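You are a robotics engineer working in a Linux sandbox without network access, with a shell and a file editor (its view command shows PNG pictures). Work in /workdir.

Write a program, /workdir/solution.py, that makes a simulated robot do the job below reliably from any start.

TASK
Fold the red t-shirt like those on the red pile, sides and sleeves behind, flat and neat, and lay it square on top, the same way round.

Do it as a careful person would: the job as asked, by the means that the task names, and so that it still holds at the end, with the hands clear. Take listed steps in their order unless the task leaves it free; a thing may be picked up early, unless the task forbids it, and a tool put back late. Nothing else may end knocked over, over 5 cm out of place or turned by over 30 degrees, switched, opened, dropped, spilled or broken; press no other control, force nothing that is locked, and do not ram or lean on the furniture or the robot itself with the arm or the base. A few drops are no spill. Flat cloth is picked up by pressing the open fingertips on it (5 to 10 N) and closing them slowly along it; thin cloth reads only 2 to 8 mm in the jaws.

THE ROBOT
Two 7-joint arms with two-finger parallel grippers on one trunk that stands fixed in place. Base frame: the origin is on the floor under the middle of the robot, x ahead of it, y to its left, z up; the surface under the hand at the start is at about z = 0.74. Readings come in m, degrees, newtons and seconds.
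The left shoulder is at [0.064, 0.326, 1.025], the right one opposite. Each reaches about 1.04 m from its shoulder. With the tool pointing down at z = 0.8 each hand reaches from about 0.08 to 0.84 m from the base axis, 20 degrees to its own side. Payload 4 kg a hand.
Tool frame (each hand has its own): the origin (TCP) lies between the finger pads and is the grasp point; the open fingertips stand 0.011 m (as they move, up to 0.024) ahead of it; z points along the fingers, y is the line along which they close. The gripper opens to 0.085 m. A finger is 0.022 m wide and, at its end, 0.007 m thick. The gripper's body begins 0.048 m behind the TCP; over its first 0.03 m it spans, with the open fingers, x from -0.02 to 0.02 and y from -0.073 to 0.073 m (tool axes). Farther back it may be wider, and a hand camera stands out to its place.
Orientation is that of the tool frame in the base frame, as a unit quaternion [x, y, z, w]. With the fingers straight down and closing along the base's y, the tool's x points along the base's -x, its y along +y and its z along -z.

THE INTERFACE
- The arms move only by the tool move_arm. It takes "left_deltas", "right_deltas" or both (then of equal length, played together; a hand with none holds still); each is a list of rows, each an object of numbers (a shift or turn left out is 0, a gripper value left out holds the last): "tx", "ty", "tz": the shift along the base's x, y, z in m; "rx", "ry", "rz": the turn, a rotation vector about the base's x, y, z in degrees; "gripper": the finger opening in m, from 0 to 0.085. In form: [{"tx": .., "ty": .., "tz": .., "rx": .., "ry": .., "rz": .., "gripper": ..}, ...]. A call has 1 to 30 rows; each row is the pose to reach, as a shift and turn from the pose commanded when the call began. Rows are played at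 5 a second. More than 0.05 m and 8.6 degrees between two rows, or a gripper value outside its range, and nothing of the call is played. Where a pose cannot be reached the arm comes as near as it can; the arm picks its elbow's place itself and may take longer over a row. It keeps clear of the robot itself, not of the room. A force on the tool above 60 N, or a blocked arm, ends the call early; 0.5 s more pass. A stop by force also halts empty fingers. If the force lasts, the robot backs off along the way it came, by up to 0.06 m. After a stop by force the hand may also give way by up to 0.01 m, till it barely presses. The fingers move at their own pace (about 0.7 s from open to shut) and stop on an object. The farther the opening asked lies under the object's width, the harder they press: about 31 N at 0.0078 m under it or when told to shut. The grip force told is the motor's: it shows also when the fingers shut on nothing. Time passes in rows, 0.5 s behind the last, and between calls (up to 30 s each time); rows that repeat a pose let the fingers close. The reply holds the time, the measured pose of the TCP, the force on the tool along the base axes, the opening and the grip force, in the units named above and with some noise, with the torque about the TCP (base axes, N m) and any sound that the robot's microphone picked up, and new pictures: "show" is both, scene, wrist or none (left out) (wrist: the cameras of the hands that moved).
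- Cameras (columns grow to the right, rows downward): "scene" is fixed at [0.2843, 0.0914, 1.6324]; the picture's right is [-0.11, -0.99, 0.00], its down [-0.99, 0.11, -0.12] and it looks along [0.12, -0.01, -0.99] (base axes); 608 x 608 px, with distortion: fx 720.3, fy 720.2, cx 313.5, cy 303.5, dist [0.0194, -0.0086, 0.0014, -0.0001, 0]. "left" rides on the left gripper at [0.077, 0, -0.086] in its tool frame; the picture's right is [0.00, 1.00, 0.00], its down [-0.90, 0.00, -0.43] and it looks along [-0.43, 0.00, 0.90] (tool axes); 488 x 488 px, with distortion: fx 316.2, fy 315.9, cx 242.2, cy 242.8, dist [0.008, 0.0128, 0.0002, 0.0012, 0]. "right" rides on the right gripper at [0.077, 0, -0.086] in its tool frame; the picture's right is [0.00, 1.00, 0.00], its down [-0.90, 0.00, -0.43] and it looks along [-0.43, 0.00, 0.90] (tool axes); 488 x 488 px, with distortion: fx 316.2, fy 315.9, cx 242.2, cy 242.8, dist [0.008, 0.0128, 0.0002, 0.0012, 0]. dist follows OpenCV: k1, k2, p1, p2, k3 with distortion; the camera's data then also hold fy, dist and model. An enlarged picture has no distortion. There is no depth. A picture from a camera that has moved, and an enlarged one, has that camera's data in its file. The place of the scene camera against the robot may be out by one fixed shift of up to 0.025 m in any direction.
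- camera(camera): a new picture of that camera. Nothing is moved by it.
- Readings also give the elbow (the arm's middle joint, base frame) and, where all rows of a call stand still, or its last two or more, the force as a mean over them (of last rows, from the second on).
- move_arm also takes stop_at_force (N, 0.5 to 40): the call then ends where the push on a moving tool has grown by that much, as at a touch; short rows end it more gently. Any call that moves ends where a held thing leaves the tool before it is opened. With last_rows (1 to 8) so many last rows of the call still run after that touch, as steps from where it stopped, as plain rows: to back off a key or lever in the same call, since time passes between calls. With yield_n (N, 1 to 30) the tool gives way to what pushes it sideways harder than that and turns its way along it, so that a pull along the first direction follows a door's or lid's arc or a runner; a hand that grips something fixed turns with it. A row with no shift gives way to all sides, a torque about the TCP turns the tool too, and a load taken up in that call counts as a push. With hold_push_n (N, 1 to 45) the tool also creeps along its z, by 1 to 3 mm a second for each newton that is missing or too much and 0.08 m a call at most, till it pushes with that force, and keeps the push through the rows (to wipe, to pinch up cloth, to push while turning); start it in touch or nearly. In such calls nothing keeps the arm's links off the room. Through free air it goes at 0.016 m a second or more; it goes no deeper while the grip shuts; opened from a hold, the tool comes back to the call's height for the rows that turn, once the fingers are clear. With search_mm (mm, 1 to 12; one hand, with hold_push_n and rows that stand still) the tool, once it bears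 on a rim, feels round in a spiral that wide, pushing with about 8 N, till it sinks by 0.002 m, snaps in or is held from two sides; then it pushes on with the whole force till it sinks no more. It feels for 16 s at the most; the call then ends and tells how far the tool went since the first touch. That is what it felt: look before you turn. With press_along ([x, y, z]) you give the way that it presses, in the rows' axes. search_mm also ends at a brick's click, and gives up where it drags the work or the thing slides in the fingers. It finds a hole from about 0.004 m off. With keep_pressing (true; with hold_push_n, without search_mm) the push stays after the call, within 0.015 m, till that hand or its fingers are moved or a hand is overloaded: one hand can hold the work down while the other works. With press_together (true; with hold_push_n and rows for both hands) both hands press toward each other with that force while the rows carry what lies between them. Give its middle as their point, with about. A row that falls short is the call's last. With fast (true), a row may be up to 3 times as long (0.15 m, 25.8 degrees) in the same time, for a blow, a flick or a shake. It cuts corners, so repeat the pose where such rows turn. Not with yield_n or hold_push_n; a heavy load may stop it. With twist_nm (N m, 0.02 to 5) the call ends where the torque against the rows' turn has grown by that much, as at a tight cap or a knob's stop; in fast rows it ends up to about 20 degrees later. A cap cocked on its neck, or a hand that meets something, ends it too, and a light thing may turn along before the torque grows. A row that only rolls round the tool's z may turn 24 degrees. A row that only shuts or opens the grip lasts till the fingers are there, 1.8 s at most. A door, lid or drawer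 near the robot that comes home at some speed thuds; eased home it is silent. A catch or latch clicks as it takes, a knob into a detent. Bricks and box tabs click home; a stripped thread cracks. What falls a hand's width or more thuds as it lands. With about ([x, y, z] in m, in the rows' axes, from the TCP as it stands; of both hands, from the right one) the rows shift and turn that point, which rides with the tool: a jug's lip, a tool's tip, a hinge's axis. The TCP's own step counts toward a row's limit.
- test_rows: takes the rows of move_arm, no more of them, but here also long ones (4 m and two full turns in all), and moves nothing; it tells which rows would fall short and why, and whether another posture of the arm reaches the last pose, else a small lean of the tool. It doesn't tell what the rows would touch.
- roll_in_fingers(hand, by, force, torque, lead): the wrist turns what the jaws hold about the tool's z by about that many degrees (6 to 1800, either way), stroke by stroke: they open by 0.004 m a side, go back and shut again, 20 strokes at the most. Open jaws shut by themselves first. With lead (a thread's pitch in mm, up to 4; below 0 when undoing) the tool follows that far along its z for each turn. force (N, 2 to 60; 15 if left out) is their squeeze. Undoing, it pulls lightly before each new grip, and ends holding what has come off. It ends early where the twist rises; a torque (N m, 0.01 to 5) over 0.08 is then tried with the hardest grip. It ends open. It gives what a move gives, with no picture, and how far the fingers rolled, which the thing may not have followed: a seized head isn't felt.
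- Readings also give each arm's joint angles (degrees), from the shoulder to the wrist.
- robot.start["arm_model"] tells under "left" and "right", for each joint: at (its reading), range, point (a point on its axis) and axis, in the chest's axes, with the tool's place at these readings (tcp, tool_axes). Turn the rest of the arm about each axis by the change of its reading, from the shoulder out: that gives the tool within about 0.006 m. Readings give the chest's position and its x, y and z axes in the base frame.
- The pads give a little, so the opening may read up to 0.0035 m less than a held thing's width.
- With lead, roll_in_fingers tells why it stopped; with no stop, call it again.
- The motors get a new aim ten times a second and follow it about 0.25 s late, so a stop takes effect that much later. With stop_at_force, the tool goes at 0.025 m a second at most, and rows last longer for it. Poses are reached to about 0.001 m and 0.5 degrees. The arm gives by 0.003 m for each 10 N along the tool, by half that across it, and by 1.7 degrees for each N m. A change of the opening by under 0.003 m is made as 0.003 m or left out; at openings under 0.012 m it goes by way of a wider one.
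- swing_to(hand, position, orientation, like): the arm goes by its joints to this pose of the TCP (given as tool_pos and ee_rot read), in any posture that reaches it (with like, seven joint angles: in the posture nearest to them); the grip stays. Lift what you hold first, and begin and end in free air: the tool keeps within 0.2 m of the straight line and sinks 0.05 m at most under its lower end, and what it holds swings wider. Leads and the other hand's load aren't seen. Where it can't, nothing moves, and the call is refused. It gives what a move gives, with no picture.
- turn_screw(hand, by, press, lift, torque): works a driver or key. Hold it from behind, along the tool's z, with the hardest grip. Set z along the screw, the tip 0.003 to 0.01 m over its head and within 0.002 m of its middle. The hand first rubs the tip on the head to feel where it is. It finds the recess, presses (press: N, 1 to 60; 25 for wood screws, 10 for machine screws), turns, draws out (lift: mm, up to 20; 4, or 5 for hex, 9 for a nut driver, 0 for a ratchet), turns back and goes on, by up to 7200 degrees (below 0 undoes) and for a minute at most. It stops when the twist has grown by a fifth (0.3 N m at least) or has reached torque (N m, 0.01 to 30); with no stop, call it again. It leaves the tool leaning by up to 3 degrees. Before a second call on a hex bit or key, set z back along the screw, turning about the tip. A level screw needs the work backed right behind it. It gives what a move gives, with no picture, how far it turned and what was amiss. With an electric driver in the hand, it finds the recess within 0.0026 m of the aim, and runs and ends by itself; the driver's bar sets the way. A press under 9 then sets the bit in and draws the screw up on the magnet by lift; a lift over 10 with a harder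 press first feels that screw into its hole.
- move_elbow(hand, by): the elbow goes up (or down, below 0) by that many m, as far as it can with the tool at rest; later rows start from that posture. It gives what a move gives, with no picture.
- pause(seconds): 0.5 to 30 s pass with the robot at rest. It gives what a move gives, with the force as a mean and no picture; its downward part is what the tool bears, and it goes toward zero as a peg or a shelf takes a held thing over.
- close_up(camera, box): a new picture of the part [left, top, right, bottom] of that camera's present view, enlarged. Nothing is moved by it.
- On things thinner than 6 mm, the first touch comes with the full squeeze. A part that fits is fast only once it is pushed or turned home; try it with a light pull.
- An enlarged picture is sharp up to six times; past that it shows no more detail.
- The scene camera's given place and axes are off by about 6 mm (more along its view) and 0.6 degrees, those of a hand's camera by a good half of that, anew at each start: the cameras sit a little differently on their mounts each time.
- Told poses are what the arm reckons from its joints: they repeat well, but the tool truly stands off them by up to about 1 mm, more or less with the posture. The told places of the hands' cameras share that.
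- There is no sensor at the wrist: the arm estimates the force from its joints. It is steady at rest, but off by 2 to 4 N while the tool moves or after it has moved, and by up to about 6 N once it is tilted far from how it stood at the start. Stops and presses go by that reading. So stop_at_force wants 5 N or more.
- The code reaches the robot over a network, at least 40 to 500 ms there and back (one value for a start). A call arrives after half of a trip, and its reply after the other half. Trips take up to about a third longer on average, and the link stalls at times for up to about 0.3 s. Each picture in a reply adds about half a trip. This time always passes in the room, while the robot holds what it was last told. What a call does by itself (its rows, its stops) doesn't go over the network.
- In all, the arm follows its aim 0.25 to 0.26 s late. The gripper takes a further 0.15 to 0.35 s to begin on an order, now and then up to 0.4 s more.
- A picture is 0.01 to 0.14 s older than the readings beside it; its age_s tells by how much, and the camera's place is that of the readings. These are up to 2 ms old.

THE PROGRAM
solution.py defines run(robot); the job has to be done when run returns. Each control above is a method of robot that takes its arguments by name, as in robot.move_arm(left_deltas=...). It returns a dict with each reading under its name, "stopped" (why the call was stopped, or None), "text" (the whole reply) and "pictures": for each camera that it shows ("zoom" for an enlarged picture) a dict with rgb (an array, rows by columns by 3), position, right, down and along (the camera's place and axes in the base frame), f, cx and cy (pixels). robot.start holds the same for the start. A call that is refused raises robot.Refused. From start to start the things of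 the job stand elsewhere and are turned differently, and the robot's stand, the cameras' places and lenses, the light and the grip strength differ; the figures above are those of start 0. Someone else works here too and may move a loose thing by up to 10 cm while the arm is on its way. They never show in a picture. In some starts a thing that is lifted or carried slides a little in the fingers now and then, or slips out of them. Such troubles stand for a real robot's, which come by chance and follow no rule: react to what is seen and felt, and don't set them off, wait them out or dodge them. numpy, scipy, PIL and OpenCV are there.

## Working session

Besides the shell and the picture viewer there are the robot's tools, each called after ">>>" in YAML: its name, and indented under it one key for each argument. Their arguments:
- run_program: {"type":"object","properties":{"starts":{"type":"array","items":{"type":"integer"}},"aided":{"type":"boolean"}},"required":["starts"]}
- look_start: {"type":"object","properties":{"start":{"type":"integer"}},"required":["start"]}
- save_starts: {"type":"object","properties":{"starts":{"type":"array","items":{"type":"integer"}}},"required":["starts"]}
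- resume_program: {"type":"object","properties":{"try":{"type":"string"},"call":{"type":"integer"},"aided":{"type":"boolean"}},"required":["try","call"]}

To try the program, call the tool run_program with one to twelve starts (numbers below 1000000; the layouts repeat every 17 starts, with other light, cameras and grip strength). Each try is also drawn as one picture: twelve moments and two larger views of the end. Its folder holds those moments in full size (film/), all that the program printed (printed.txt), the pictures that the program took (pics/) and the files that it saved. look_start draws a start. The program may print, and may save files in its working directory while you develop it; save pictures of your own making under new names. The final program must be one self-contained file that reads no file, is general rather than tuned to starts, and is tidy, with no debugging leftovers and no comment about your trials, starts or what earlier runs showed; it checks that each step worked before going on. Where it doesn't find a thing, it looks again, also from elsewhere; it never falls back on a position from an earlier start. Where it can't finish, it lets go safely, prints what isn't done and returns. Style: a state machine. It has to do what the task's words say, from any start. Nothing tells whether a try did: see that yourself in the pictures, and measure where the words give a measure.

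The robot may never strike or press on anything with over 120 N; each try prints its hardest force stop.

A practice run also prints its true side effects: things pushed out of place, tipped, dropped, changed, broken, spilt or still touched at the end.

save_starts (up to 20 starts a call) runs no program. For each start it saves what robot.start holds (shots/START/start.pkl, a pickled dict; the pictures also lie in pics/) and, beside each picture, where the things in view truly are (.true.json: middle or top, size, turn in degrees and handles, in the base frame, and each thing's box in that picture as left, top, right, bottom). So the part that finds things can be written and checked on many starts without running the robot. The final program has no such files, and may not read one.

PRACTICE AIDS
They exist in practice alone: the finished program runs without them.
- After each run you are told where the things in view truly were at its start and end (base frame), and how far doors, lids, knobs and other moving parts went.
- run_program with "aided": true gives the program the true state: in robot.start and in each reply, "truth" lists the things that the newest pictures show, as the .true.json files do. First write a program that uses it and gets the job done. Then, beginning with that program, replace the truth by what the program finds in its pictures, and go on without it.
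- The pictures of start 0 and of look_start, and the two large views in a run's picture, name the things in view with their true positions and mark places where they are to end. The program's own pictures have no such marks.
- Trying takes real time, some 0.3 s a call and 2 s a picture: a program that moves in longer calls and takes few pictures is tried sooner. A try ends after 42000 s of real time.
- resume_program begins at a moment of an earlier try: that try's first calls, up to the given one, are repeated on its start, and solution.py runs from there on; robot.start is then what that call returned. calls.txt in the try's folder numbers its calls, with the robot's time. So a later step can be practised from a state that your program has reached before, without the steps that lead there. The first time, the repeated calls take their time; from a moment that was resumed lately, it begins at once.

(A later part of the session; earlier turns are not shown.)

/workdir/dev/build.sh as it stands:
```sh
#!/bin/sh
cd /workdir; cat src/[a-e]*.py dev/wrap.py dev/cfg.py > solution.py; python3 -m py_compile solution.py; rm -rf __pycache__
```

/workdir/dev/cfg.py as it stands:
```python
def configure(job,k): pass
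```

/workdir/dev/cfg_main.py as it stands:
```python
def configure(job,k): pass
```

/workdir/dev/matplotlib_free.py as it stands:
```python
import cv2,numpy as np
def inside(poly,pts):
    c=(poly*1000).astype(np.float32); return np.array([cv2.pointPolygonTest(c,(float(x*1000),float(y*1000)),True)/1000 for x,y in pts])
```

```bash
cd /workdir; sed -n 1,290p src/e_job.py
```

```text
# ---------------------------------------------------------------- the job

PILE_TOP = 0.039
PACKET_TOP = 0.06
HALF = 0.353                    # from the collar's points to the cross fold
SIDE_FOLD = (0.149, 0.147)      # from the shirt's middle to its left fold, at the collar and at the cross fold
DIAGONAL = Lay(span=0.68, hang=0.56, reach=0.76, drop=0.07, collar="right")
SIDEWAYS = Lay(span=0.62, hang=0.6, reach=0.85, drop=0.035, collar="right")

MOST_SECONDS = 800              # for the whole job
MOST_MISSES = 3                 # plain repeats of one step
MOST_SETBACKS = 7               # setbacks in a row
MOST_LAYS = 3                   # times that the folded shirt is laid on the pile before it is spread anew
MOST_FOLDS = 2                  # times that it is folded

# The way of the hand that the shirt hangs from: how far it is past the place where the lower end lands, and how high.
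TRAILING = [(-0.16, 0.6), (-0.16, 0.812), (-0.06, 0.78), (0.16, 0.68), (0.64, 0.3)]

# The way of the left fold over the pile: how far its collar end and its other end are to the left of
# the pile's middle, and how high they are above its top.
HANGING = [(0.2, 0.2, 0.55), (0.15, 0.15, 0.5)]
TO_RIGHT = [(0.08, 0.09, 0.489), (-0.02, 0.0, 0.395), (-0.11, -0.09, 0.29), (-0.15, -0.295, 0.24)]
TO_LEFT = [(0.014, -0.006, 0.121), (0.08, 0.091, 0.05), (0.105, 0.127, 0.025)]
LAG = 0.008                     # how far toward the cross fold it is held on its way to the right
PATS = [(-0.12, -0.105), (-0.02, -0.105), (0.08, -0.105), (0.09, 0.11), (-0.12, 0.11)]


class Job(Bench):
    """The states of the job; each one does its step and names the next."""

    def __init__(self, robot):
        super().__init__(robot)
        self.home = None            # where the pile belongs
        self.berth = None           # where it stands while the shirt is spread
        self.pile_mark = None       # the place, slant and height of its print
        self.packet_mark = None     # the same for the shirt, once it lies on the pile
        self.print_area = None
        self.first = None           # the hand that the shirt hangs from
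        self.by_corner = False      # whether that hand holds one of its corners
        self.spreads = 0            # how often it has been taken by a corner
        self.way = -1               # whether it is to be laid away from the robot (1) or toward it (-1)
        self.shoulder = "right"     # the hand that holds its shoulder
        self.taken_face_up = True   # if not, the held sleeve comes to lie on its front
        self.piece = None           # where it lies folded in half
        self.turn = 0.0             # how far it is to be turned on the way
        self.offset = 0.0           # how far the middle of the held fold lies from the shirt's, toward the collar
        self.folds = 0
        self.lays = 0
        self.loose_end = None       # the pinch with which the right hand takes the shirt on the pile again
        self.fault = None           # what is amiss with the shirt on the pile
        self.failed = None          # the state that had the last setback
        self.setbacks = 0

    # ---- finding things

    def scan(self):
        """Pictures of everything in front of the robot."""
        sides = {"left": 0.36, "right": -0.36}
        for hand, y in sides.items():
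            self.arms.swing(hand, Pose((0.4, y, 1.3), yaw=180, lean=20))
        pictures = []
        for x, lean in ((0.38, 12), (0.62, 35)):
            self.go({h: Pose((x, y, 1.3), 180, OPEN, lean) for h, y in sides.items()}, show="wrist")
            pictures += self.arms.pictures(HANDS)
        return pictures

    def survey(self):
        """Finds the table, the crumpled shirt and the pile."""
        pictures = self.scan()
        further = [("right", (0.4, -0.8)), ("right", (0.75, -0.7)), ("right", (0.2, -0.8)), ("left", (0.5, 0.0))]
        for _ in range(7):
            view = TopView(pictures, self.level, cell=0.004)
            blobs = view.blobs()
            cut = [blob.centre for blob in blobs[:2] if not blob.whole]
            if len(blobs) >= 2 and not cut:
                pile, shirt = sorted(blobs[:2], key=lambda blob: fit_packet(blob).misfit)
                self.table, left_seen = find_table(view, shirt, pile)
                if left_seen:
                    self.spot = shirt.centre
                    self.measure_pile(fit_packet(pile).centre)
                    return self.make_room
                if self.table:
                    cut = [self.table.point(-0.05, 0.3)]
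            if not cut and not further:
                break
            hand, place = ("left" if cut[0][1] > 0 else "right", cut[0]) if cut else further.pop(0)
            pictures += self.look({hand: np.array(place)})
        raise GiveUp("the table, the shirt and the pile were not all found")

    def look_at_pile(self, centre):
        return self.look({"right": centre}, height=0.45, left=self.aside("left"))

    def measure_pile(self, near):
        pictures = self.look_at_pile(near)
        blobs = TopView(pictures, self.level + 0.03, near - 0.36, near + 0.36, 0.002).blobs(self.table)
        if not blobs:
            raise Missed("the pile is not where it was seen")
        blob = min(blobs, key=lambda blob: norm(blob.centre - near))
        self.pile = self.home = self.berth = fit_packet(blob)
        self.print_area = blob.print_area
        self.pile_mark = self.mark_on_pile(pictures, PILE_TOP)
        if self.pile_mark is None:
            raise Missed("no print is in view on the pile")

    def mark_on_pile(self, pictures, height, place=(-0.02, 0.0)):
        """Where the topmost print on the pile is, in the pile's axes, how it is turned and its height."""
        near = self.pile.point(*place)
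        blobs = TopView(pictures, self.level + height, near - 0.3, near + 0.3, 0.002).blobs(self.table)
        mark = blobs[0].mark(near) if blobs else None
        return mark and (np.array(self.pile.local(mark[0])), wrap(mark[1] - heading(self.pile.side), 180), height)

    def track_pile(self):
        """Finds the pile anew by its topmost print."""
        place, slant, height = self.packet_mark or self.pile_mark
        for aside in (0, -0.12, 0.12):
            mark = self.mark_on_pile(self.look_at_pile(self.pile.point(0, aside)), height, place + [0, aside])
            if mark:
                turned = self.pile.moved(0, mark[1] - slant)
                self.pile = turned.moved(self.pile.point(*mark[0]) - turned.point(*place))
                self.note("pile", self.pile.centre.round(3), round(heading(self.pile.up) - 90, 1))
                return
        raise Missed("no print is in view on the pile")

    def slide_pile(self, goal):
        """Slides the pile to this place, stretch by stretch, and checks where it has got to."""
        for _ in range(4):
            shift = goal - self.pile.centre
            if abs(shift @ self.pile.side) < 0.022:
                break
            way = toward(heading(self.pile.side) + np.clip(wrap(heading(shift) - heading(self.pile.side), 180), -35, 35))
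            self.push_pile(way * (shift @ way) / np.ceil(norm(shift) / 0.33), 25 if self.packet_mark else 0)
            self.track_pile()

    def make_room(self):
        """Slides the pile to the right if the right hand would not reach a shirt that is spread beside it."""
        along = self.table.local(self.pile.corners())[0]
        shifts = np.arange(0, max(self.table.length + 0.02 - along.max(), 0.01), 0.01)
        shoulders = self.table.point(along.min() + shifts - 0.36, 0.47)
        shift = shifts[np.argmin(np.maximum(self.arms["right"].radius(shoulders), 0.895))]
        if shift > 0.06:
            self.slide_pile(self.pile.centre + min(shift + 0.04, shifts[-1]) * self.table.along)
        self.berth = self.pile
        if min(self.plan_half(side)[0] for side in (1, -1)) > 0.6:
            raise GiveUp("too little of the table lies in reach of both hands")
        return self.take_corner

    # ---- spreading the shirt

    def take_corner(self):
        """One hand takes the corner that stands out most from the crumpled shirt."""
        hand = "left" if self.beyond("left", self.spot, 0.86) == 0 else "right"
        pictures = self.look({hand: self.spot}, height=0.42, **{other(hand): self.aside(other(hand))})
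        heap = self.cloth(pictures, self.spot, height=0.006, cell=0.002)
        hidden = heap.view.sample(heap.view.grow(heap.view.seen, -0.015), heap.outline) < 0.5
        tip = heap.sharpest(5 * np.maximum(self.beyond(hand, heap.outline, 0.82) - 0.08, 0) + hidden
                            + (self.table.margin(heap.outline) < 0.01) + (self.pile.distance(heap.outline) < 0.04))
        self.pinch({hand: (*heap.grip_for(tip, 0.032), 0.032)}, thick=0.008)
        self.spreads += 1
        self.first, self.by_corner = hand, self.spreads % 3 != 0
        return self.take_opposite

    def plan_strip(self, first):
        """Where the lower end of the shirt that hangs from this hand is to land, and the way in
        which the hand goes on from there."""
        plans, tails = [], self.places()
        for angle in range(-45, 46, 15):
            way = toward(heading(self.table.along) + angle) * (-1 if first == "left" else 1)
            start, end = tails + TRAILING[0][0] * way, tails + TRAILING[-1][0] * way
            cost = (3 * (self.beyond(first, start, 0.81) + self.beyond(first, end, 0.8)
                         + self.beyond(other(first), tails + 0.12 * way, 0.6))
                    + 4 * sum(np.maximum(gap - self.room(tails + run * way), 0)
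                              for run, gap in ((-0.16, 0.06), (0, 0.14), (0.15, 0.12), (0.3, 0.08), (0.5, 0.05)))
                    + 0.1 * norm(tails + 0.2 * way - [0.45, 0]) + 0.002 * abs(angle))
            plans.append((cost.min(), tails[cost.argmin()], way))
        return min(plans, key=lambda plan: plan[0])[1:]

    def take_opposite(self):
        """Hangs the shirt from one hand and lays out its lower end; the other hand takes the tip.
        Unless the first hand surely has a corner, the same is done once more from that tip."""
        first, second = self.first, other(self.first)
        tail, way = self.plan_strip(first)
        self.spot = tail + 0.2 * way
        rising, hanging, *trailing = (self.carrying(first, tail + run * way, height, -way) for run, height in TRAILING)
        self.go({first: [self.arms.pose[first].raised(0.1 * (self.arms.pos(first)[2] < self.level + 0.3)), rising, hanging]},
                step=[0.05, 0.08, 0.03], rest=3)
        self.go({first: trailing}, step=[0.04, 0.05, 0.06])
        guess = tail + 0.1 * way
        strip = self.cloth(self.look({second: guess}, height=0.33), guess, reach=0.3)
        self.pinch_tip(second, strip.tip(-way)[0], -way)
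        if self.by_corner:
            return self.lay_diagonal
        self.release([first])
        self.go({first: self.aside(first)})
        self.first, self.by_corner = second, True
        return self.take_opposite

    def lay_diagonal(self):
        """Held by opposite corners and laid down, the shirt shows its collar and one whole side."""
        def shoulder_reach(lanes):
            return 3 * (self.beyond("left", lanes.point(-0.03, 0.45), 0.89) + self.beyond("right", lanes.point(0.03, 0.45), 0.89))
        self.hang_and_lay(DIAGONAL, -1, shoulder_reach)
        return self.inspect

    def overview(self, backs=(0.16, -0.16), height=0.003):
        """The whole shirt, from several places above it."""
        pictures = []
        for _ in range(3):
            for back in backs:
                middle = self.spot + back * self.table.back
                pictures += self.look({"left": middle - 0.2 * self.table.along,
                                       "right": middle + 0.2 * self.table.along}, 0.48)
            shirt = self.cloth(pictures, self.spot, reach=0.65, height=height)
            self.spot = shirt.centre
            if shirt.whole:
                break
        self.arms.settle()
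        return shirt

    def inspect(self):
        """Looks how the shirt lies, and takes it by what lies open."""
        shirt = self.overview()
        sides = find_sides(shirt) if shirt.area > 0.12 else []
        for side in sides:
            line = self.taken_face_up and side.doubt < 0.018 and self.half_line(shirt, side.top)
            if line:
                self.take_half_line(*line)
                return self.fold_in_half
        sides = [side for side in sides if side.doubt < (0.014 if side.open_hem else 0.0108)]
        if not sides:
            return self.take_corner
        self.take_side(shirt, min(sides, key=lambda side: side.doubt + 0.001 * side.top.out @ self.table.back
                                  + 0.002 * (not side.open_hem)))
        return self.lay_by_side

    def take_side(self, shirt, side):
        """Takes the shoulder and the hem's corner of one side."""
        top = side.top
        shoulder = shirt.edge(top.point((0.2, 0.56)), top.up) - 0.024 * top.up
        hem = side.corner + 0.02 * unit(shirt.points[norm(shirt.points - side.corner) < 0.04].mean(0) - side.corner)
        left, right = sorted((hem, shoulder), key=heading, reverse=True)
        self.pinch({"left": (left, right - left, 0.05), "right": (right, left - right, 0.05)})
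        self.shoulder = "left" if left is shoulder else "right"
        self.taken_face_up = shirt.print_area > 0.0005
        self.way = int(np.sign(top.out @ left_of(right - left))) * (1 if self.taken_face_up else -1)

    def lay_by_side(self):
        """Held by the shoulder and the hem's corner of one side, the shirt is laid flat, face up."""
        def edge_reach(lanes):
            far, near = (lanes.point(0, -self.way * into) for into in (-0.01, 0.45)[::self.way])
            return 2 * (self.beyond("left", far, 0.84) + self.beyond("right", near, 0.8) + self.crossing(far, near))
        self.hang_and_lay(SIDEWAYS._replace(collar=self.shoulder), self.way, edge_reach)
        return self.inspect

    # ---- the cross fold

    def half_line(self, shirt, top):
        """Where the line of the cross fold meets the shirt's two edges, and the way to the collar;
        None unless the shirt lies flat with its face up."""
        if shirt.area < 0.275 or shirt.print_area < 0.6 * self.print_area:
            return None
        if norm(shirt.print_points.mean(0) - top.point((0, Pattern.PRINT))) > 0.02:
            return None
        corners = [shirt.outline[np.argmax(shirt.outline @ (0.7 * sign * top.out - top.up))] for sign in (1, -1)]
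        neck = top.point((0, Pattern.NECK[1]))
        spine = neck - np.mean(corners, 0)
        up = unit(top.up + unit(spine))
        ends = [shirt.edge(neck - HALF * up, way) for way in (left_of(up), -left_of(up))]
        widths = norm(ends[0] - ends[1]), norm(corners[0] - corners[1])
        bend = wrap(heading(spine) - top.angle)
        self.note("half line", round(norm(spine), 3), round(bend, 1), np.round(widths, 3), np.round(ends, 3).tolist())
        return (ends, up) if 0.63 < norm(spine) < 0.73 and abs(bend) < 8 and min(widths) > 0.385 else None

    @staticmethod
    def over_pile(pile, offset, span, station):
        """The places and heights at which the hands hold the left fold at a station of its way."""
        collar, end, height = station
        middle = pile.point(offset, (collar + end) / 2)
        up = toward(heading(pile.up) + np.degrees(np.arcsin((collar - end) / span)))
        return [(middle + sign * span / 2 * up, PILE_TOP + height) for sign in (1, -1)]

    def working_place(self):
        """The nearest place to which the pile can be slid so that both hands reach all over it."""
        places = [self.berth.moved(shift * unit(-self.table.along - inward * self.table.back))
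                  for shift in (0, *np.arange(0.04, 0.6, 0.01)) for inward in (0, 0.1, 0.2)]

        def cost(pile):
            spare = min(self.arms["left"].spare(self.above(*self.over_pile(pile, -0.025, 0.27, station)[0]))
                        for station in TO_RIGHT)
```

```bash
cd /workdir; sed -n 290,560p src/e_job.py
```

```text
                        for station in TO_RIGHT)
            return (10 * max(0.008 - spare, 0) + norm(pile.centre - self.berth.centre)
                    + 10 * max(0.04 - self.table.margin(pile.corners()).min(), 0) * (pile is not places[0])
                    + 10 * max(0.29 - self.arms["right"].radius(pile.point(-0.15, 0.14)), 0))
        return min(places, key=cost)

    def plan_half(self, side):
        """Where to lay the shirt folded in half: a frame at the middle of the fold that looks to the
        collar, after a measure of how awkward that is. The left hand holds the shirt's left edge if
        `side` is 1, its right edge if -1."""
        pile = self.working_place()
        origins = self.places()
        rim = np.array([(-0.24, 0.3), (-0.24, -0.015), (0.245, -0.015), (0.245, 0.3), (0.08, 0.355), (-0.08, 0.355)])
        plans = []
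        for angle in range(-40, 131, 5):
            frames = Frame(origins, toward(heading(self.table.back) + angle))
            cost = 0.0
            for up, radius, weight in ((0, 0.85, 1), (0.33, 0.88, 2)):
                left, right = frames.point(-0.23 * side, up), frames.point(0.23 * side, up)
                cost += weight * (self.beyond("left", left, radius) + self.beyond("right", right, radius) + self.crossing(left, right))
            left, right = frames.point(-0.155, 0.275), frames.point(-0.145, 0.01)
            cost += 2 * (self.beyond("left", left, 0.72) + self.beyond("right", right, 0.72)) + self.crossing(left, right)
            cost += 6 * np.maximum(0.04 - np.minimum(self.table.margin(left), self.table.margin(right)), 0)
            cost += 2 * sum(np.maximum(0.02 - self.table.margin(frames.point(*place)), 0) for place in rim)
            gap = np.min([pile.distance(frames.point(*place)) for place in along_line(*rim, rim[0])[::5]], 0)
            cost += 8 * np.maximum(0.035 - gap, 0) + 0.5 * np.maximum(0.02 - pile.distance(frames.point(0.32, 0.2)), 0)
            cost += 3 * np.maximum(0.25 - (pile.centre - frames.point(0, 0.18)) @ self.table.along, 0)
            cost += 0.02 * norm(frames.point(0, 0.18) - self.spot) + 0.0001 * abs(angle - 45 * (1 - side))
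            plans.append((cost.min(), Frame(origins[cost.argmin()], frames.back)))
        return min(plans, key=lambda plan: plan[0])

    def take_half_line(self, ends, up):
        right, left = sorted(ends, key=lambda xy: xy @ self.table.back + 0.5 * heading(xy) / 180)
        along = unit(right - left)
        side = np.sign(left_of(along) @ up)
        self.piece = self.plan_half(side)[1]
        self.turn = wrap(heading(side * self.piece.along) + 90) - wrap(heading(along) + 90)
        places = {}
        for hand, end, sign in (("left", left, 1), ("right", right, -1)):
            stations = [self.piece.point(-sign * side * 0.23, up) for up in (0.33, 0)]
            xy, inward = end + 0.02 * sign * along, sign * along
            places[hand] = xy, inward, 0.05, self.turning_yaw(hand, xy, stations, inward, self.turn)
        self.pinch(places)

    def climb(self, goal, height, stretch):
        """Stations that lift what both hands hold off the table, turn it and take it to this place."""
        middle, span = self.arms.grasp("left") + self.held() / 2, self.span() + stretch
        steps = ((0, 0, 0.17), (0.12, 0.05, 0.53), (0.35, 0.22, 0.9), (0.6, 0.45, 1), (0.82, 0.72, 1), (1, 1, 1))
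        return [self.abreast(middle + way * (goal - middle), toward(heading(self.held()) + share * self.turn), span, lift * height)
                for way, share, lift in steps]

    def fold_in_half(self):
        """Lifts the shirt by the line of its cross fold and lays it down with the collar's half on top."""
        piece = self.piece
        self.spot = piece.point(0, 0.18)
        self.go(self.through(*self.climb(piece.point(0, 0.34), 0.415, 0.015)), step=0.06, rest=3)
        along, span = unit(self.held()), self.span()
        self.go(self.through(*(self.abreast(piece.point(0, up), along, span - slack, height) for up, height, slack in
                               ((0.31, 0.335, 0), (0.04, 0.043, 0), (0, 0.018, 0.015)))), step=0.05)
        self.release(HANDS)
        return self.fetch_pile

    def measure_half(self):
        """The shirt folded in half: its outline, and the packet that its side folds will make."""
        shirt = self.overview(backs=(0.06, -0.1), height=0.006)
        mark = shirt.mark(self.piece.point(0, 0.16))
        if mark is None:
            raise Setback("the shirt folded in half does not show its print")
        up = self.piece.back
        across = np.linspace(-0.17, 0.17, 9)
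        for _ in range(2):
            fold = np.array([shirt.edge(mark[0] + side * left_of(up) - 0.08 * up, -up) for side in across])
            slope, foot = np.polyfit(across, fold, 1)
            up = -left_of(unit(slope))
        bow = norm(fold - foot - across[:, None] * slope).max()
        top = Pattern(mark[0] - Pattern.PRINT * up, heading(up), 1).refined(shirt, Pattern.COLLAR)
        neck = top.point((0, Pattern.NECK[1]))
        self.note("half", round(heading(up)), bow.round(3), top.misfit(shirt, Pattern.COLLAR).round(4), np.round([(neck - foot) @ up, (neck - foot) @ left_of(up)], 3),
                  np.round([(shirt.edge(top.point((side, 0.55)), up) - foot) @ up for side in (0.2, 0.14, 0.07, -0.07, -0.14, -0.2)], 3),
                  np.round([norm(shirt.edge(foot + 0.04 * up, way) - foot - 0.04 * up) for way in (left_of(up), -left_of(up))], 3))
        if (top.misfit(shirt, Pattern.COLLAR) > 0.006 or bow > 0.018 or not -0.02 < norm(neck - foot) - HALF < 0.03
                or abs((neck - foot) @ left_of(up)) > 0.035):
            raise Setback("the cross fold is not neat")
        return shirt, Packet((neck + foot) / 2, unit(neck - foot), self.pile.width, norm(neck - foot))

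    # ---- the side folds, made on the pile

    def fetch_pile(self):
        """Slides the pile to where both hands reach over it, if they do not where it stands."""
        self.measure_half()
        before = self.pile.centre
        self.track_pile()
        moved = self.pile.centre - before
        if norm(moved) > 0.04:
            self.home, self.berth = self.home.moved(moved), self.berth.moved(moved)
        self.slide_pile(self.working_place().centre)
        return self.take_side_line

    def take_side_line(self):
        """Takes both ends of the line of the left side's fold, with all the layers."""
        shirt, packet = self.measure_half()
        up = packet.up
        top = shirt.edge(packet.point(0, SIDE_FOLD[0]), up) - 0.045 * up
        bottom = shirt.edge(packet.point(0, SIDE_FOLD[1]), -up) + 0.022 * up
        turn = wrap(heading(self.pile.up) + 10 - heading(top - bottom))
        places = {}
        for hand, xy, sign, opening in (("left", top, 1, 0.075), ("right", bottom, -1, 0.05)):
            stations = [self.pile.point(sign * 0.14, side) for side in (-0.14, 0.14)]
            places[hand] = xy, sign * (bottom - top), opening, self.turning_yaw(hand, xy, stations, up, turn)
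        self.pinch(places, thick=0.006, least={"left": 0.0055}, firm=4)
        self.offset = packet.local(self.arms.grasp("left") + self.held() / 2)[0] + 0.007
        self.folds, self.lays = self.folds + 1, 0
        return self.lay_on_pile

    def lay_on_pile(self):
        """The shirt hangs from its left fold. Its lower end is laid on the pile to the right and the
        rest back over it to the left, so that both sides end up behind. The left hand keeps its hold."""
        span = self.span()
        self.lays += 1
        self.turn = wrap(heading(self.pile.up) - heading(-self.held()))

        def stations(way, offset, stretch=0.008):
            return [self.between(*self.over_pile(self.pile, offset, span + stretch, station)) for station in way]
        side, _, height = HANGING[0]
        self.go(self.through(*self.climb(self.pile.point(self.offset - LAG, side), PILE_TOP + height, 0.008)), step=0.06, rest=3)
        self.go(self.through(*stations(HANGING[1:] + TO_RIGHT, self.offset - LAG)), step=0.04)
        self.go(self.through(*stations(TO_LEFT[:-1], self.offset), *stations(TO_LEFT[-1:], self.offset, 0)), step=0.035)
        self.loose_end = self.arms.grasp("right") + 0.003 * self.pile.side, -self.held(), 0.04, self.arms.pose["right"].yaw
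        self.release(["right"], 0.045)
        return self.check_packet

    def judge_packet(self, pictures):
        """Notes what is amiss with the shirt on the pile. Gives how far it overhangs at both ends."""
        pile = self.pile
        blobs = TopView(pictures, self.level + PACKET_TOP - 0.008, pile.centre - 0.35, pile.centre + 0.35, 0.002).blobs(self.table)
        if not blobs:
            raise Missed("the pile is not in view")
        up, side = pile.local(blobs[0].outline)
        ends = np.maximum([up.max() - pile.length / 2, -up.min() - pile.length / 2], 0)
        edge = (side < 0) & (np.abs(up) < 0.4 * pile.length)
        bow = np.abs(side[edge] - np.polyval(np.polyfit(up[edge], side[edge], 1), up[edge])).max()
        mark = self.mark_on_pile(pictures, PACKET_TOP)
        self.note("judge", ends.round(3), np.round([side.max() - pile.width / 2, -side.min() - pile.width / 2, bow], 3), mark)
        if mark is None:
            self.fault = "its print does not show"
        elif ends.max() > 0.025 or np.abs(side).max() - pile.width / 2 > 0.022 or bow > 0.016:
            self.fault = "it sticks out over the pile"
        elif np.any(np.abs(mark[0] - self.pile_mark[0] - [0.01, 0]) > 0.024) or abs(mark[1] - self.pile_mark[1]) > 15:
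            self.fault = "it does not lie square on the pile"
        else:
            self.fault = None
        return ends

    def check_packet(self):
        """Looks whether the shirt lies neatly on the pile; if not, it is laid or even folded anew."""
        pictures = self.look({"right": self.pile.point(-0.03, -0.05)}, height=0.45)
        self.keep(pictures, self.pile.centre)
        ends = self.judge_packet(pictures)
        self.offset -= np.clip((ends[0] - ends[1]) / 2, -0.012, 0.012)
        if self.fault and self.lays < MOST_LAYS and ends.sum() < 0.042:
            return self.take_again
        if self.fault and self.folds < MOST_FOLDS:
            raise Setback(f"the shirt is not folded neatly: {self.fault}")
        return self.smooth

    def take_again(self):
        """The right hand takes its end of the left fold again, so that the shirt can be laid anew."""
        self.pinch({"right": self.loose_end}, thick=PACKET_TOP + 0.005)
        return self.lay_on_pile

    def smooth(self):
        """Lets go of the shirt and pats its folds flat."""
        self.release(["left"], 0.045)
        self.go({"left": self.aside("left")})
        self.pat([self.pile.point(*place) for place in PATS], self.pile.up)
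        return self.check_pile

    def check_pile(self):
        """Looks at the finished pile, and notes where its print is."""
        self.arms.settle()
        pictures = self.look_at_pile(self.pile.point(-0.02, -0.03 * self.misses))
        self.keep(pictures, self.pile.centre)
        self.judge_packet(pictures)
        if self.fault and self.folds < MOST_FOLDS:
            return self.take_off
        self.packet_mark = self.mark_on_pile(pictures, PACKET_TOP)
        if self.packet_mark is None:
            raise Missed("no print is in view on the pile")
        return self.return_pile

    def take_off(self):
        """Takes hold of a shirt that has come undone on the pile, so that it can be spread anew."""
        self.pinch({"right": self.loose_end}, thick=PACKET_TOP + 0.005)
        raise Setback(f"the shirt is not folded neatly: {self.fault}")

    def return_pile(self):
        """Slides the pile back to where it stood."""
        if self.setbacks:
            self.track_pile()
        self.slide_pile(self.home.centre)
        if norm(self.pile.centre - self.home.centre) > 0.05:
            raise GiveUp("the pile is not back in its place")
        if self.fault:
            raise GiveUp(f"the shirt is not folded neatly: {self.fault}")
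        return None

    # ---- the state machine

    def recover(self):
        """Frees the hands after a setback and finds the shirt anew. A hand that still holds it goes
        on with it, if there is room."""
        arms = self.arms
        again = {self.survey: self.survey, self.make_room: self.make_room, self.smooth: self.check_pile,
                 self.check_pile: self.check_pile, self.return_pile: self.return_pile}.get(self.failed)
        keeper = next((hand for hand in HANDS if arms.holds(hand) and not again), None)
        for hand in HANDS:
            if hand != keeper:
                self.release([hand])
                arms.swing(hand, self.aside(hand))
        if again:
            return again
        if keeper and self.setbacks < 3 and norm(self.pile.centre - self.berth.centre) < 0.04:
            self.first, self.by_corner = keeper, self.by_corner and self.failed == self.take_opposite
            return self.take_opposite
        if keeper:
            self.let_down(keeper, self.spot)
        self.slide_pile(self.berth.centre)
        self.spot = self.cloth(self.scan(), self.spot, reach=0.9, cell=0.004).centre
        return self.take_corner if keeper or self.failed == self.inspect else self.inspect

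    def step(self, state):
        """Does one state, and gives the one that follows it."""
        try:
            following = state()
        except Setback as setback:
            print(f"{state.__name__}: {setback}")
            self.setbacks += 1
            if self.setbacks > MOST_SETBACKS:
                raise GiveUp(str(setback)) from setback
            if isinstance(setback, Missed) and self.misses < MOST_MISSES:
                self.misses += 1
                return state
            self.misses = 0
            self.failed = self.failed if state == self.recover else state
            return self.recover
        self.misses = 0
        if state != self.recover:
            self.setbacks = 0
        return following

    def run(self):
        state = self.survey
        while state:
            if self.arms.reading["time_s"] > MOST_SECONDS:
                raise GiveUp("the shirt was not folded in the time allowed")
            state = self.step(state)

    def wind_up(self):
        """Lets go of the shirt and leaves the pile where it belongs, as far as that can be done."""
        try:
            self.put_down()
            if self.home:
                self.slide_pile(self.home.centre)
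        except Setback as setback:
            print(f"Not tidied up: {setback}.")
```

```bash
cd /workdir; cp dev/cfg_main.py dev/cfg.py; sh dev/build.sh; cat dev/plans.py; cat dev/layouts.py | head -40; (time OMP_NUM_THREADS=1 python3 dev/plans.py 6 7) 2>&1 | tail -40
```

```text
exec(open('/workdir/dev/layouts.py').read())
for k in map(int,sys.argv[1:]):
    j=job_for(k); out=[]
    def sl(goal,j=j): print('   slide',(goal-j.pile.centre).round(2)); j.pile=j.pile.moved(goal-j.pile.centre)
    j.slide_pile=sl; j.spot=j.table.point(0.5,0.25); t0=time.process_time()
    try: j.make_room()
    except GiveUp as e: print(k,e,[round(j.plan_half(s)[0],2) for s in (1,-1)]); continue
    t1=time.process_time()-t0
    tail,way=j.plan_strip('left')
    got=[]
    def hl(lay,way,later=lambda l:0): got.append(j.plan_lane(lay,way,later))
    j.hang_and_lay=hl; j.lay_diagonal(); j.way=1; j.lay_by_side()
    (d,td),(s,ts)=got; R_,L_=j.arms['right'],j.arms['left']
    end=tail+0.64*way
    print(f"{k:2} near {j.table.corner.round(2)} strip {tail.round(2)} {heading(way):.0f} endmargin {j.table.margin(end):.2f} rL {L_.radius(end):.2f} | diag {d.corner.round(2)} {heading(d.back):.0f} t{td:.2f} shoulder r {R_.radius(d.point(0.03,0.45)):.2f} Rend margin {j.table.margin(d.point(0.36,0)):.2f} x {d.point(0.34,0)[0]:.2f} | side {s.corner.round(2)} {heading(s.back):.0f} t{ts:.2f} rR {R_.radius(s.point(0.31,0)):.2f} gap {min(j.pile.distance(s.point(0.31+f,-i)) for f,i in ((0.085,0.2),(0.085,0.29),(0.04,0.4))):.3f} half {[round(float(j.plan_half(q)[0]),2) for q in (1,-1)]} cpu {t1:.1f} | work {(j.working_place().centre-j.pile.centre).round(2)}")
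import sys,pickle,glob
exec(open('/workdir/solution.py').read())
class R: start=pickle.load(open('/workdir/shots/0/start.pkl','rb'))
def job_for(k):
    j=Job(R); configure(j,k)
    w=[l for r in('010','008','009') for f in glob.glob(f'/workdir/runs/{r}_start{k}/log.txt') for l in open(f) if l.startswith('table')][0].replace('[',' ').replace(']',' ').split()
    j.table=Table(np.array([float(w[1]),float(w[2])]),toward(float(w[3])),float(w[4]),1.5); j.pile=Packet([float(w[6]),float(w[7])],toward(float(w[8])+90),float(w[9]),float(w[10]))
    j.home=j.berth=j.pile; j.print_area=0.0072; j.note=print
    return j
 6 near [0.31 0.72] strip [ 0.46 -0.03] 90 endmargin 0.11 rL 0.49 | diag [0.34 0.3 ] 0 t0.56 shoulder r 0.94 Rend margin 0.03 x 0.34 | side [0.85 0.29] 10 t0.58 rR 0.90 gap 0.022 half [0.03, 0.0] cpu 0.6 | work [-0.01  0.04]
   slide [ 0.   -0.27]
 7 near [0.25 1.05] strip [0.4  0.04] 90 endmargin 0.15 rL 0.49 | diag [0.28 0.33] 0 t0.56 shoulder r 0.92 Rend margin 0.03 x 0.28 | side [0.85 0.36] 15 t0.58 rR 0.96 gap 0.031 half [0.04, 0.01] cpu 0.6 | work [0. 0.]

real	0m3.392s
user	0m3.347s
sys	0m0.032s
```

```bash
cd /workdir; cat dev/fake.py; (time FLAT=1 OMP_NUM_THREADS=1 python3 dev/fake.py 5) 2>&1 | tail -30
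```

```text
"""crude stand-in robot: PBD sheet without self-collision, painter's renderer"""
import numpy as np, cv2, pickle, sys, os
from scipy.spatial.transform import Rotation as R
from scipy import sparse
from matplotlib_free import inside
class Refused(Exception): pass
LAY={3:((0.21,0.6),0,(0.536,-0.39,-96),(0.41,0.039)),0:((0.206,0.695),0,(0.555,-0.39,-90),(0.426,0.16)),1:((0.36,0.748),0,(0.704,-0.206,-108),(0.609,0.198)),2:((0.258,0.25),0,(0.589,-0.77,-73),(0.509,-0.376)),4:((0.207,0.30),0,(0.491,-0.733,-97),(0.413,-0.352)),5:((0.212,0.70),0,(0.488,-0.279,-97),(0.486,0.143)),7:((0.255,1.05),0,(0.525,-0.012,-68),(0.56,0.465)),9:((0.254,0.555),0,(0.52,-0.54,-96),(0.499,-0.104)),10:((0.358,0.448),0,(0.685,-0.65,-70),(0.592,-0.201)),11:((0.21,0.697),0,(0.488,-0.253,-106),(0.451,0.17)),13:((0.21,0.41),0,(0.497,-0.558,-96),(0.424,-0.223)),14:((0.306,0.495),0,(0.575,-0.49,-68),(0.59,-0.126)),15:((0.784,0.141),-45,(0.26,-0.743,-122),(0.516,-0.534))}
HALF=np.array([(0,0),(0.23,0),(0.23,0.41),(0.26,0.395),(0.345,0.52),(0.21,0.625),(0.072,0.68),(0,0.667)])
if os.path.exists('/workdir/dev/half.npy'): HALF=np.load('/workdir/dev/half.npy')
class Fake:
    Refused=Refused
    def __init__(s,k):
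        st=pickle.load(open('/workdir/shots/0/start.pkl','rb')); s.start=st; s.t=0
        c,a,s.pile,heap=LAY[k]; s.c=np.array(c); a=np.radians(a); s.b=np.array([np.cos(a),np.sin(a)]); s.a=np.array([s.b[1],-s.b[0]])
        s.P={h:np.array(st[h+'_tool_pos']) for h in('left','right')}; s.R={h:R.from_quat(st[h+'_ee_rot']) for h in s.P}; s.G={h:0.085 for h in s.P}; s.held={h:None for h in s.P}
        from scipy.spatial import Delaunay
        poly=np.vstack([HALF,(HALF*[-1,1])[-2:0:-1]]); pts=[]
        for p,q in zip(poly,np.roll(poly,-1,0)):
            n=max(1,int(round(np.linalg.norm(q-p)/0.035))); pts+=[p+(q-p)*i/n for i in range(n)]
        g=np.array([(x+0.0175*(j%2),y) for j,y in enumerate(np.arange(0.03,0.8,0.03)) for x in np.arange(-0.525,0.5,0.035)])
        U=np.vstack([pts,g[inside(poly,g)>0.018]]); T=Delaunay(U).simplices; s.T=T[inside(poly,U[T].mean(1))>0.002]; s.U=U
        E=np.unique(np.sort(np.vstack([s.T[:,[0,1]],s.T[:,[1,2]],s.T[:,[0,2]]]),1),axis=0); s.L=np.linalg.norm(U[E[:,0]]-U[E[:,1]],axis=1)
        n=len(U); s.A=sparse.csr_matrix((np.r_[np.ones(len(E)),-np.ones(len(E))],(np.r_[np.arange(len(E)),np.arange(len(E))],np.r_[E[:,0],E[:,1]])),(len(E),n)); s.K=(s.A.T@s.A).toarray(); s.inv={}
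        r=U-[0,0.5]; d=np.linalg.norm(r,axis=1); th=np.arctan2(r[:,1],r[:,0])
        s.X=np.c_[heap[0]+0.1-d*0.35+0.02*np.sin(d*30),heap[1]+0.2*d*np.sin(3*th),0.745+0.12*d*(1+np.cos(3*th))*.5]; d=np.linalg.norm(U-[0.23*(1 if k%2 else -1),0],axis=1); s.X=np.c_[heap[0]-0.13+0.3*d+0.01*np.sin(40*d),heap[1]+0.13*np.minimum(d*3,1)*np.sin(9*U[:,0]+7*U[:,1]),0.745+0.02*d*(1+np.cos(20*U[:,0]))]; s.V=s.X*0; s.layer=np.zeros(n); s.awake=0; s.clock=0
    def flat(s,c,ang):
        a=np.radians(ang); up=np.array([np.cos(a),np.sin(a)]); out=np.array([up[1],-up[0]])
        s.X=np.c_[c+s.U[:,:1]*out+(s.U[:,1:]-0.34)*up,np.full(len(s.U),0.742)]; s.V=s.X*0; s.layer[:]=0; s.awake=0
    def floor(s,X):
        o=X[:,:2]-s.c; on=(o@s.b>0)&(o@s.a>0)&(X[:,2]>0.70); p=s.pilelocal(X[:,:2]); onp=(np.abs(p[:,0])<0.186)&(np.abs(p[:,1])<0.143)
        return np.where(onp,0.781,np.where(on,0.742,0.0))
    def pilelocal(s,xy):
        a=np.radians(s.pile[2]+90); u=np.array([np.cos(a),np.sin(a)]); o=xy-s.pile[:2]; return np.stack([o@u,o@[-u[1],u[0]]],-1)
    def step(s,dt):
        pins={}
        for h,v in s.held.items():
            if v is not None:
                for i,o in zip(*v): pins[i]=s.P[h]+s.R[h].apply([0,0,0.02])+o
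        s.awake=1.0 if pins else s.awake-dt
        if s.awake<=0: return
        key=tuple(sorted(pins)); m=0.004; w=np.zeros(len(s.X)); w[list(key)]=50
        if key not in s.inv: s.inv={key:np.linalg.inv(s.K+np.diag(m+w))}
        tgt=s.X*0
        for i,p in pins.items(): tgt[i]=p
        s.V*=0.9; s.V[:,2]-=9.8*dt; Y=s.X+s.V*dt; X=Y.copy(); fl=s.floor(s.X); lam=X*0
        for it in range(14):
            D=s.A@X; D*=(s.L/np.maximum(np.linalg.norm(D,axis=1),1e-9))[:,None]
            X=s.inv[key]@(s.A.T@D+m*(Y+lam)+w[:,None]*tgt)
            n=np.maximum(lam[:,2]+(fl-X[:,2]),0); t=lam[:,:2]-(X-s.X)[:,:2]; tn=np.linalg.norm(t,axis=1); lam=np.c_[t*np.minimum(1,0.6*n/np.maximum(tn,1e-9))[:,None],n]
        X[:,2]=np.maximum(X[:,2],fl); s.V=(X-s.X)/dt; s.X=X; s.clock+=dt; s.layer[X[:,2]>fl+0.015]=s.clock
    def reply(s,show=(),stopped=None):
        r={'time_s':s.t,'stopped':stopped,'text':'','pictures':{h:s.render(h) for h in show}}
        for h in s.P: r.update({h+'_tool_pos':s.P[h].tolist(),h+'_ee_rot':s.R[h].as_quat().tolist(),h+'_width':max(s.G[h],0.007 if s.held[h] else 0),h+'_contact_force':[0,0,0],h+'_grip_force':20,h+'_joint angles':[0]*7})
        return r
    def render(s,h):
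        p=dict(position=s.P[h]+s.R[h].apply([0.077,0,-0.086]),right=s.R[h].apply([0,1,0]),down=s.R[h].apply([-0.903,0,-0.43]),along=s.R[h].apply([-0.43,0,0.903]),f=316.,cx=243.,cy=243.)
        u,v=np.meshgrid((np.arange(488)-243)/316,(np.arange(488)-243)/316); d=p['along']+u[...,None]*p['right']+v[...,None]*p['down']
        def hit(z): return (p['position']+d*((z-p['position'][2])/np.minimum(d[...,2:],-1e-3)))[...,:2]
        im=np.zeros((488,488,3),np.uint8)+np.uint8([90,62,55]); o=hit(0.74)-s.c; im[(o@s.b>0)&(o@s.a>0)&(o@s.a<1.5)]=(170,165,150); im[(o@s.b>0.78)]=(215,215,215)
        for z in(0.75,0.765,0.779):
            q=s.pilelocal(hit(z)); im[(np.abs(q[...,0])<0.172)&(np.abs(q[...,1])<0.136)&(q[...,0]<np.interp(np.abs(q[...,1]),[0,0.072,0.136],[0.158,0.172,0.145]))]=(140,58,50)
        im[(np.abs(q[...,0]+0.02)<0.03)&(np.abs(q[...,1])<0.06)]=(200,190,170)
        o=s.X-p['position']; z=o@p['along']; uv=np.c_[o@p['right'],o@p['down']]/np.maximum(z,1e-3)[:,None]*316+243
        N=np.cross(s.X[s.T[:,1]]-s.X[s.T[:,0]],s.X[s.T[:,2]]-s.X[s.T[:,0]]); C=s.U[s.T].mean(1)
        for i in np.argsort(s.layer[s.T].mean(1)+s.X[s.T,2].mean(1)):
            t=s.T[i]
            if z[t].min()<0.03: continue
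            front=N[i]@o[t[0]]<0; pr=front and abs(C[i,0])<0.06 and abs(C[i,1]-0.475)<0.03
            cv2.fillConvexPoly(im,np.round(uv[t]*8).astype(np.int32),(200,190,170) if pr else (140,58,50),shift=3)
        p['rgb']=im; return p
    def swing_to(s,hand,position,orientation,like=None):
        s.P[hand]=np.array(position); s.R[hand]=R.from_quat(orientation); s.t+=7; return s.reply()
    def camera(s,camera): return s.reply([camera])
    def pause(s,seconds):
        for i in range(int(seconds*50)): s.step(0.02)
        s.t+=seconds; return s.reply()
    def move_arm(s,left_deltas=None,right_deltas=None,show='none',fast=False,stop_at_force=None,**kw):
        D={h:d for h,d in(('left',left_deltas),('right',right_deltas)) if d}; assert len({len(d) for d in D.values()})==1; n=len(next(iter(D.values()))); assert n<=30
        W={h:[(s.P[h],s.R[h],s.G[h])]+[(s.P[h]+[r['tx'],r['ty'],r['tz']],R.from_rotvec([r['rx'],r['ry'],r['rz']],degrees=True)*s.R[h],r['gripper']) for r in d] for h,d in D.items()}
        for h,w in W.items():
            for a,b in zip(w,w[1:]):
                if np.linalg.norm(a[0]-b[0])>(0.15 if fast else 0.05) or np.degrees((a[1]*b[1].inv()).magnitude())>(25.8 if fast else 8.6): raise Refused('row too long')
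                sh=np.array([0.06,0.33 if h=='left' else -0.33,1.025])
                if np.linalg.norm(b[0]-b[1].apply([0,0,0.31])-sh)>0.733: print('   OUT OF REACH',h,b[0].round(2))
        stop=None
        for k in range(n):
            for i in range(1,11):
                for h,w in W.items(): s.P[h]=w[k][0]+(w[k+1][0]-w[k][0])*i/10; s.R[h]=w[k+1][1]
                s.step(0.02)
                if stop_at_force:
                    for h in W:
                        z=s.R[h].apply([0,0,1]); tip=s.P[h]+z*(np.sqrt(0.0578**2-(s.G[h]/2-0.0054)**2)-0.0333)
                        if tip[2]-0.011*np.hypot(*z[:2])<s.floor(tip[None])[0]: stop='push'
                    if all(s.held.values()) and np.linalg.norm(s.P['left']-s.P['right'])>np.linalg.norm(s.U[s.held['left'][0][0]]-s.U[s.held['right'][0][0]]): stop='push'
                if stop: break
            s.t+=0.2
            if stop: break
            if np.linalg.norm(s.P['left']-s.P['right'])<0.16: print('   HANDS CLOSE',s.P['left'].round(2),s.P['right'].round(2))
            for h,w in W.items():
                g=w[k+1][2]
                if g==0 and s.G[h]>0:
                    tip=s.P[h]+s.R[h].apply([0,0,0.02]); d=np.linalg.norm((s.X-tip)[:,:2],axis=1)+(np.abs(s.X[:,2]-tip[2])>0.08); i=np.argsort(d)[:1]; i=i[d[i]<0.03]
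                    if len(i): s.held[h]=(list(i),[np.zeros(3)])
                if g>0.01: s.held[h]=None
                s.G[h]=g
        for i in range(30): s.step(0.02)
        s.t+=0.7
        return s.reply(list(D) if show in('wrist','both') else (),stop)
if __name__=='__main__':
    src=open('/workdir/solution.py').read()
    for k in map(int,sys.argv[1:]):
        d=f'/tmp/fake_start{k}'; os.system(f'rm -rf {d}; mkdir {d}'); os.chdir(d); g={}; exec(compile(src,'/workdir/solution.py','exec'),g); f=Fake(k)
        if os.environ.get('FLAT'):
            old=g['Job'].take_corner
            def take_corner(job,f=f):
                lane,_=job.plan_lane(g['SIDEWAYS'],1,lambda l:0); job.spot=lane.point(0,-0.2); f.flat(job.spot,g['heading'](lane.along)); return job.inspect
            g['Job'].take_corner=take_corner
            g['Job'].sides=lambda job,shirt:[s for s in g['find_sides'](shirt) if s.doubt<0.02]
        g['run'](f); print(k,'done',round(f.t))
fetch_pile: the cross fold is not neat
fetch_pile: the cross fold is not neat
fetch_pile: the cross fold is not neat
fetch_pile: the cross fold is not neat
fetch_pile: the cross fold is not neat
too late take_corner
5 done 317

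real	0m24.017s
user	0m23.241s
sys	0m0.846s
```

```bash
cd /workdir; grep -E "==|half|lane|table|pile|SETB" /tmp/fake_start5/log.txt | head -30; echo; grep -E "==|half|lane|table|pile|SETB" runs/021_start58/log.txt | head -40
```

```text
== survey
table [0.21  0.698] 0.0 0.78 pile [ 0.487 -0.279] -97.0 0.275 0.348 print 0.0076 len 1.5
== make_room
== take_corner
   lane 0.62 1 [0.84  0.278] 0 travel 0.6
== inspect
   half line 0.688 -0.0 [0.503 0.495] [[0.891, 0.284], [0.388, 0.282]]
== fold_in_half
== fetch_pile
   half 30 0.018 0.0044 [ 0.322 -0.003] [0.314 0.313 0.311 0.309 0.306 0.302] [0.247 0.247]
SETBACK
== recover
== inspect
== take_corner
   lane 0.62 1 [0.84  0.278] 0 travel 0.6
== inspect
   half line 0.688 -0.0 [0.503 0.495] [[0.891, 0.284], [0.388, 0.282]]
== fold_in_half
== fetch_pile
   half 30 0.018 0.0044 [ 0.322 -0.003] [0.314 0.313 0.311 0.309 0.306 0.302] [0.247 0.247]
SETBACK
== recover
== inspect
== take_corner
   lane 0.62 1 [0.84  0.278] 0 travel 0.6
== inspect
   half line 0.688 -0.0 [0.503 0.495] [[0.891, 0.284], [0.388, 0.282]]
== fold_in_half
== fetch_pile
   half 30 0.018 0.0044 [ 0.322 -0.003] [0.314 0.313 0.311 0.309 0.306 0.302] [0.247 0.247]

== survey
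table [0.254 1.049] 0.0 0.772 pile [ 0.523 -0.016] -68.6 0.27 0.353 print 0.0074 len 1.5
== make_room
   pile [ 0.532 -0.247] -68.9
== take_corner
== take_opposite
== lay_diagonal
   lane 0.68 -1 [0.284 0.329] 0 travel 0.56
== inspect
== lay_by_side
   lane 0.62 1 [0.869 0.299] 5 travel 0.6
== inspect
   half line 0.66 -3.9 [0.476 0.448] [[0.895, 0.348], [0.449, 0.182]]
   half plan 0.042
== fold_in_half
== fetch_pile
   half 25 0.003 0.0008 [ 0.352 -0.047] [0.332 0.341 0.357 0.331 0.304 0.259] [0.283 0.23 ]
   pile [ 0.532 -0.248] -69.5
== take_side_line
   half 26 0.004 0.001 [ 0.352 -0.048] [0.334 0.341 0.356 0.333 0.302 0.261] [0.282 0.229]
SETBACK
== take_side_line
   half 28 0.003 0.0008 [ 0.357 -0.042] [0.316 0.333 0.359 0.336 0.309 0.272] [0.265 0.226]
== lay_on_pile
== check_packet
== take_again
== lay_on_pile
== check_packet
== take_again
== lay_on_pile
== check_packet
SETBACK
== recover
== take_opposite
END it sticks out over the pile
```

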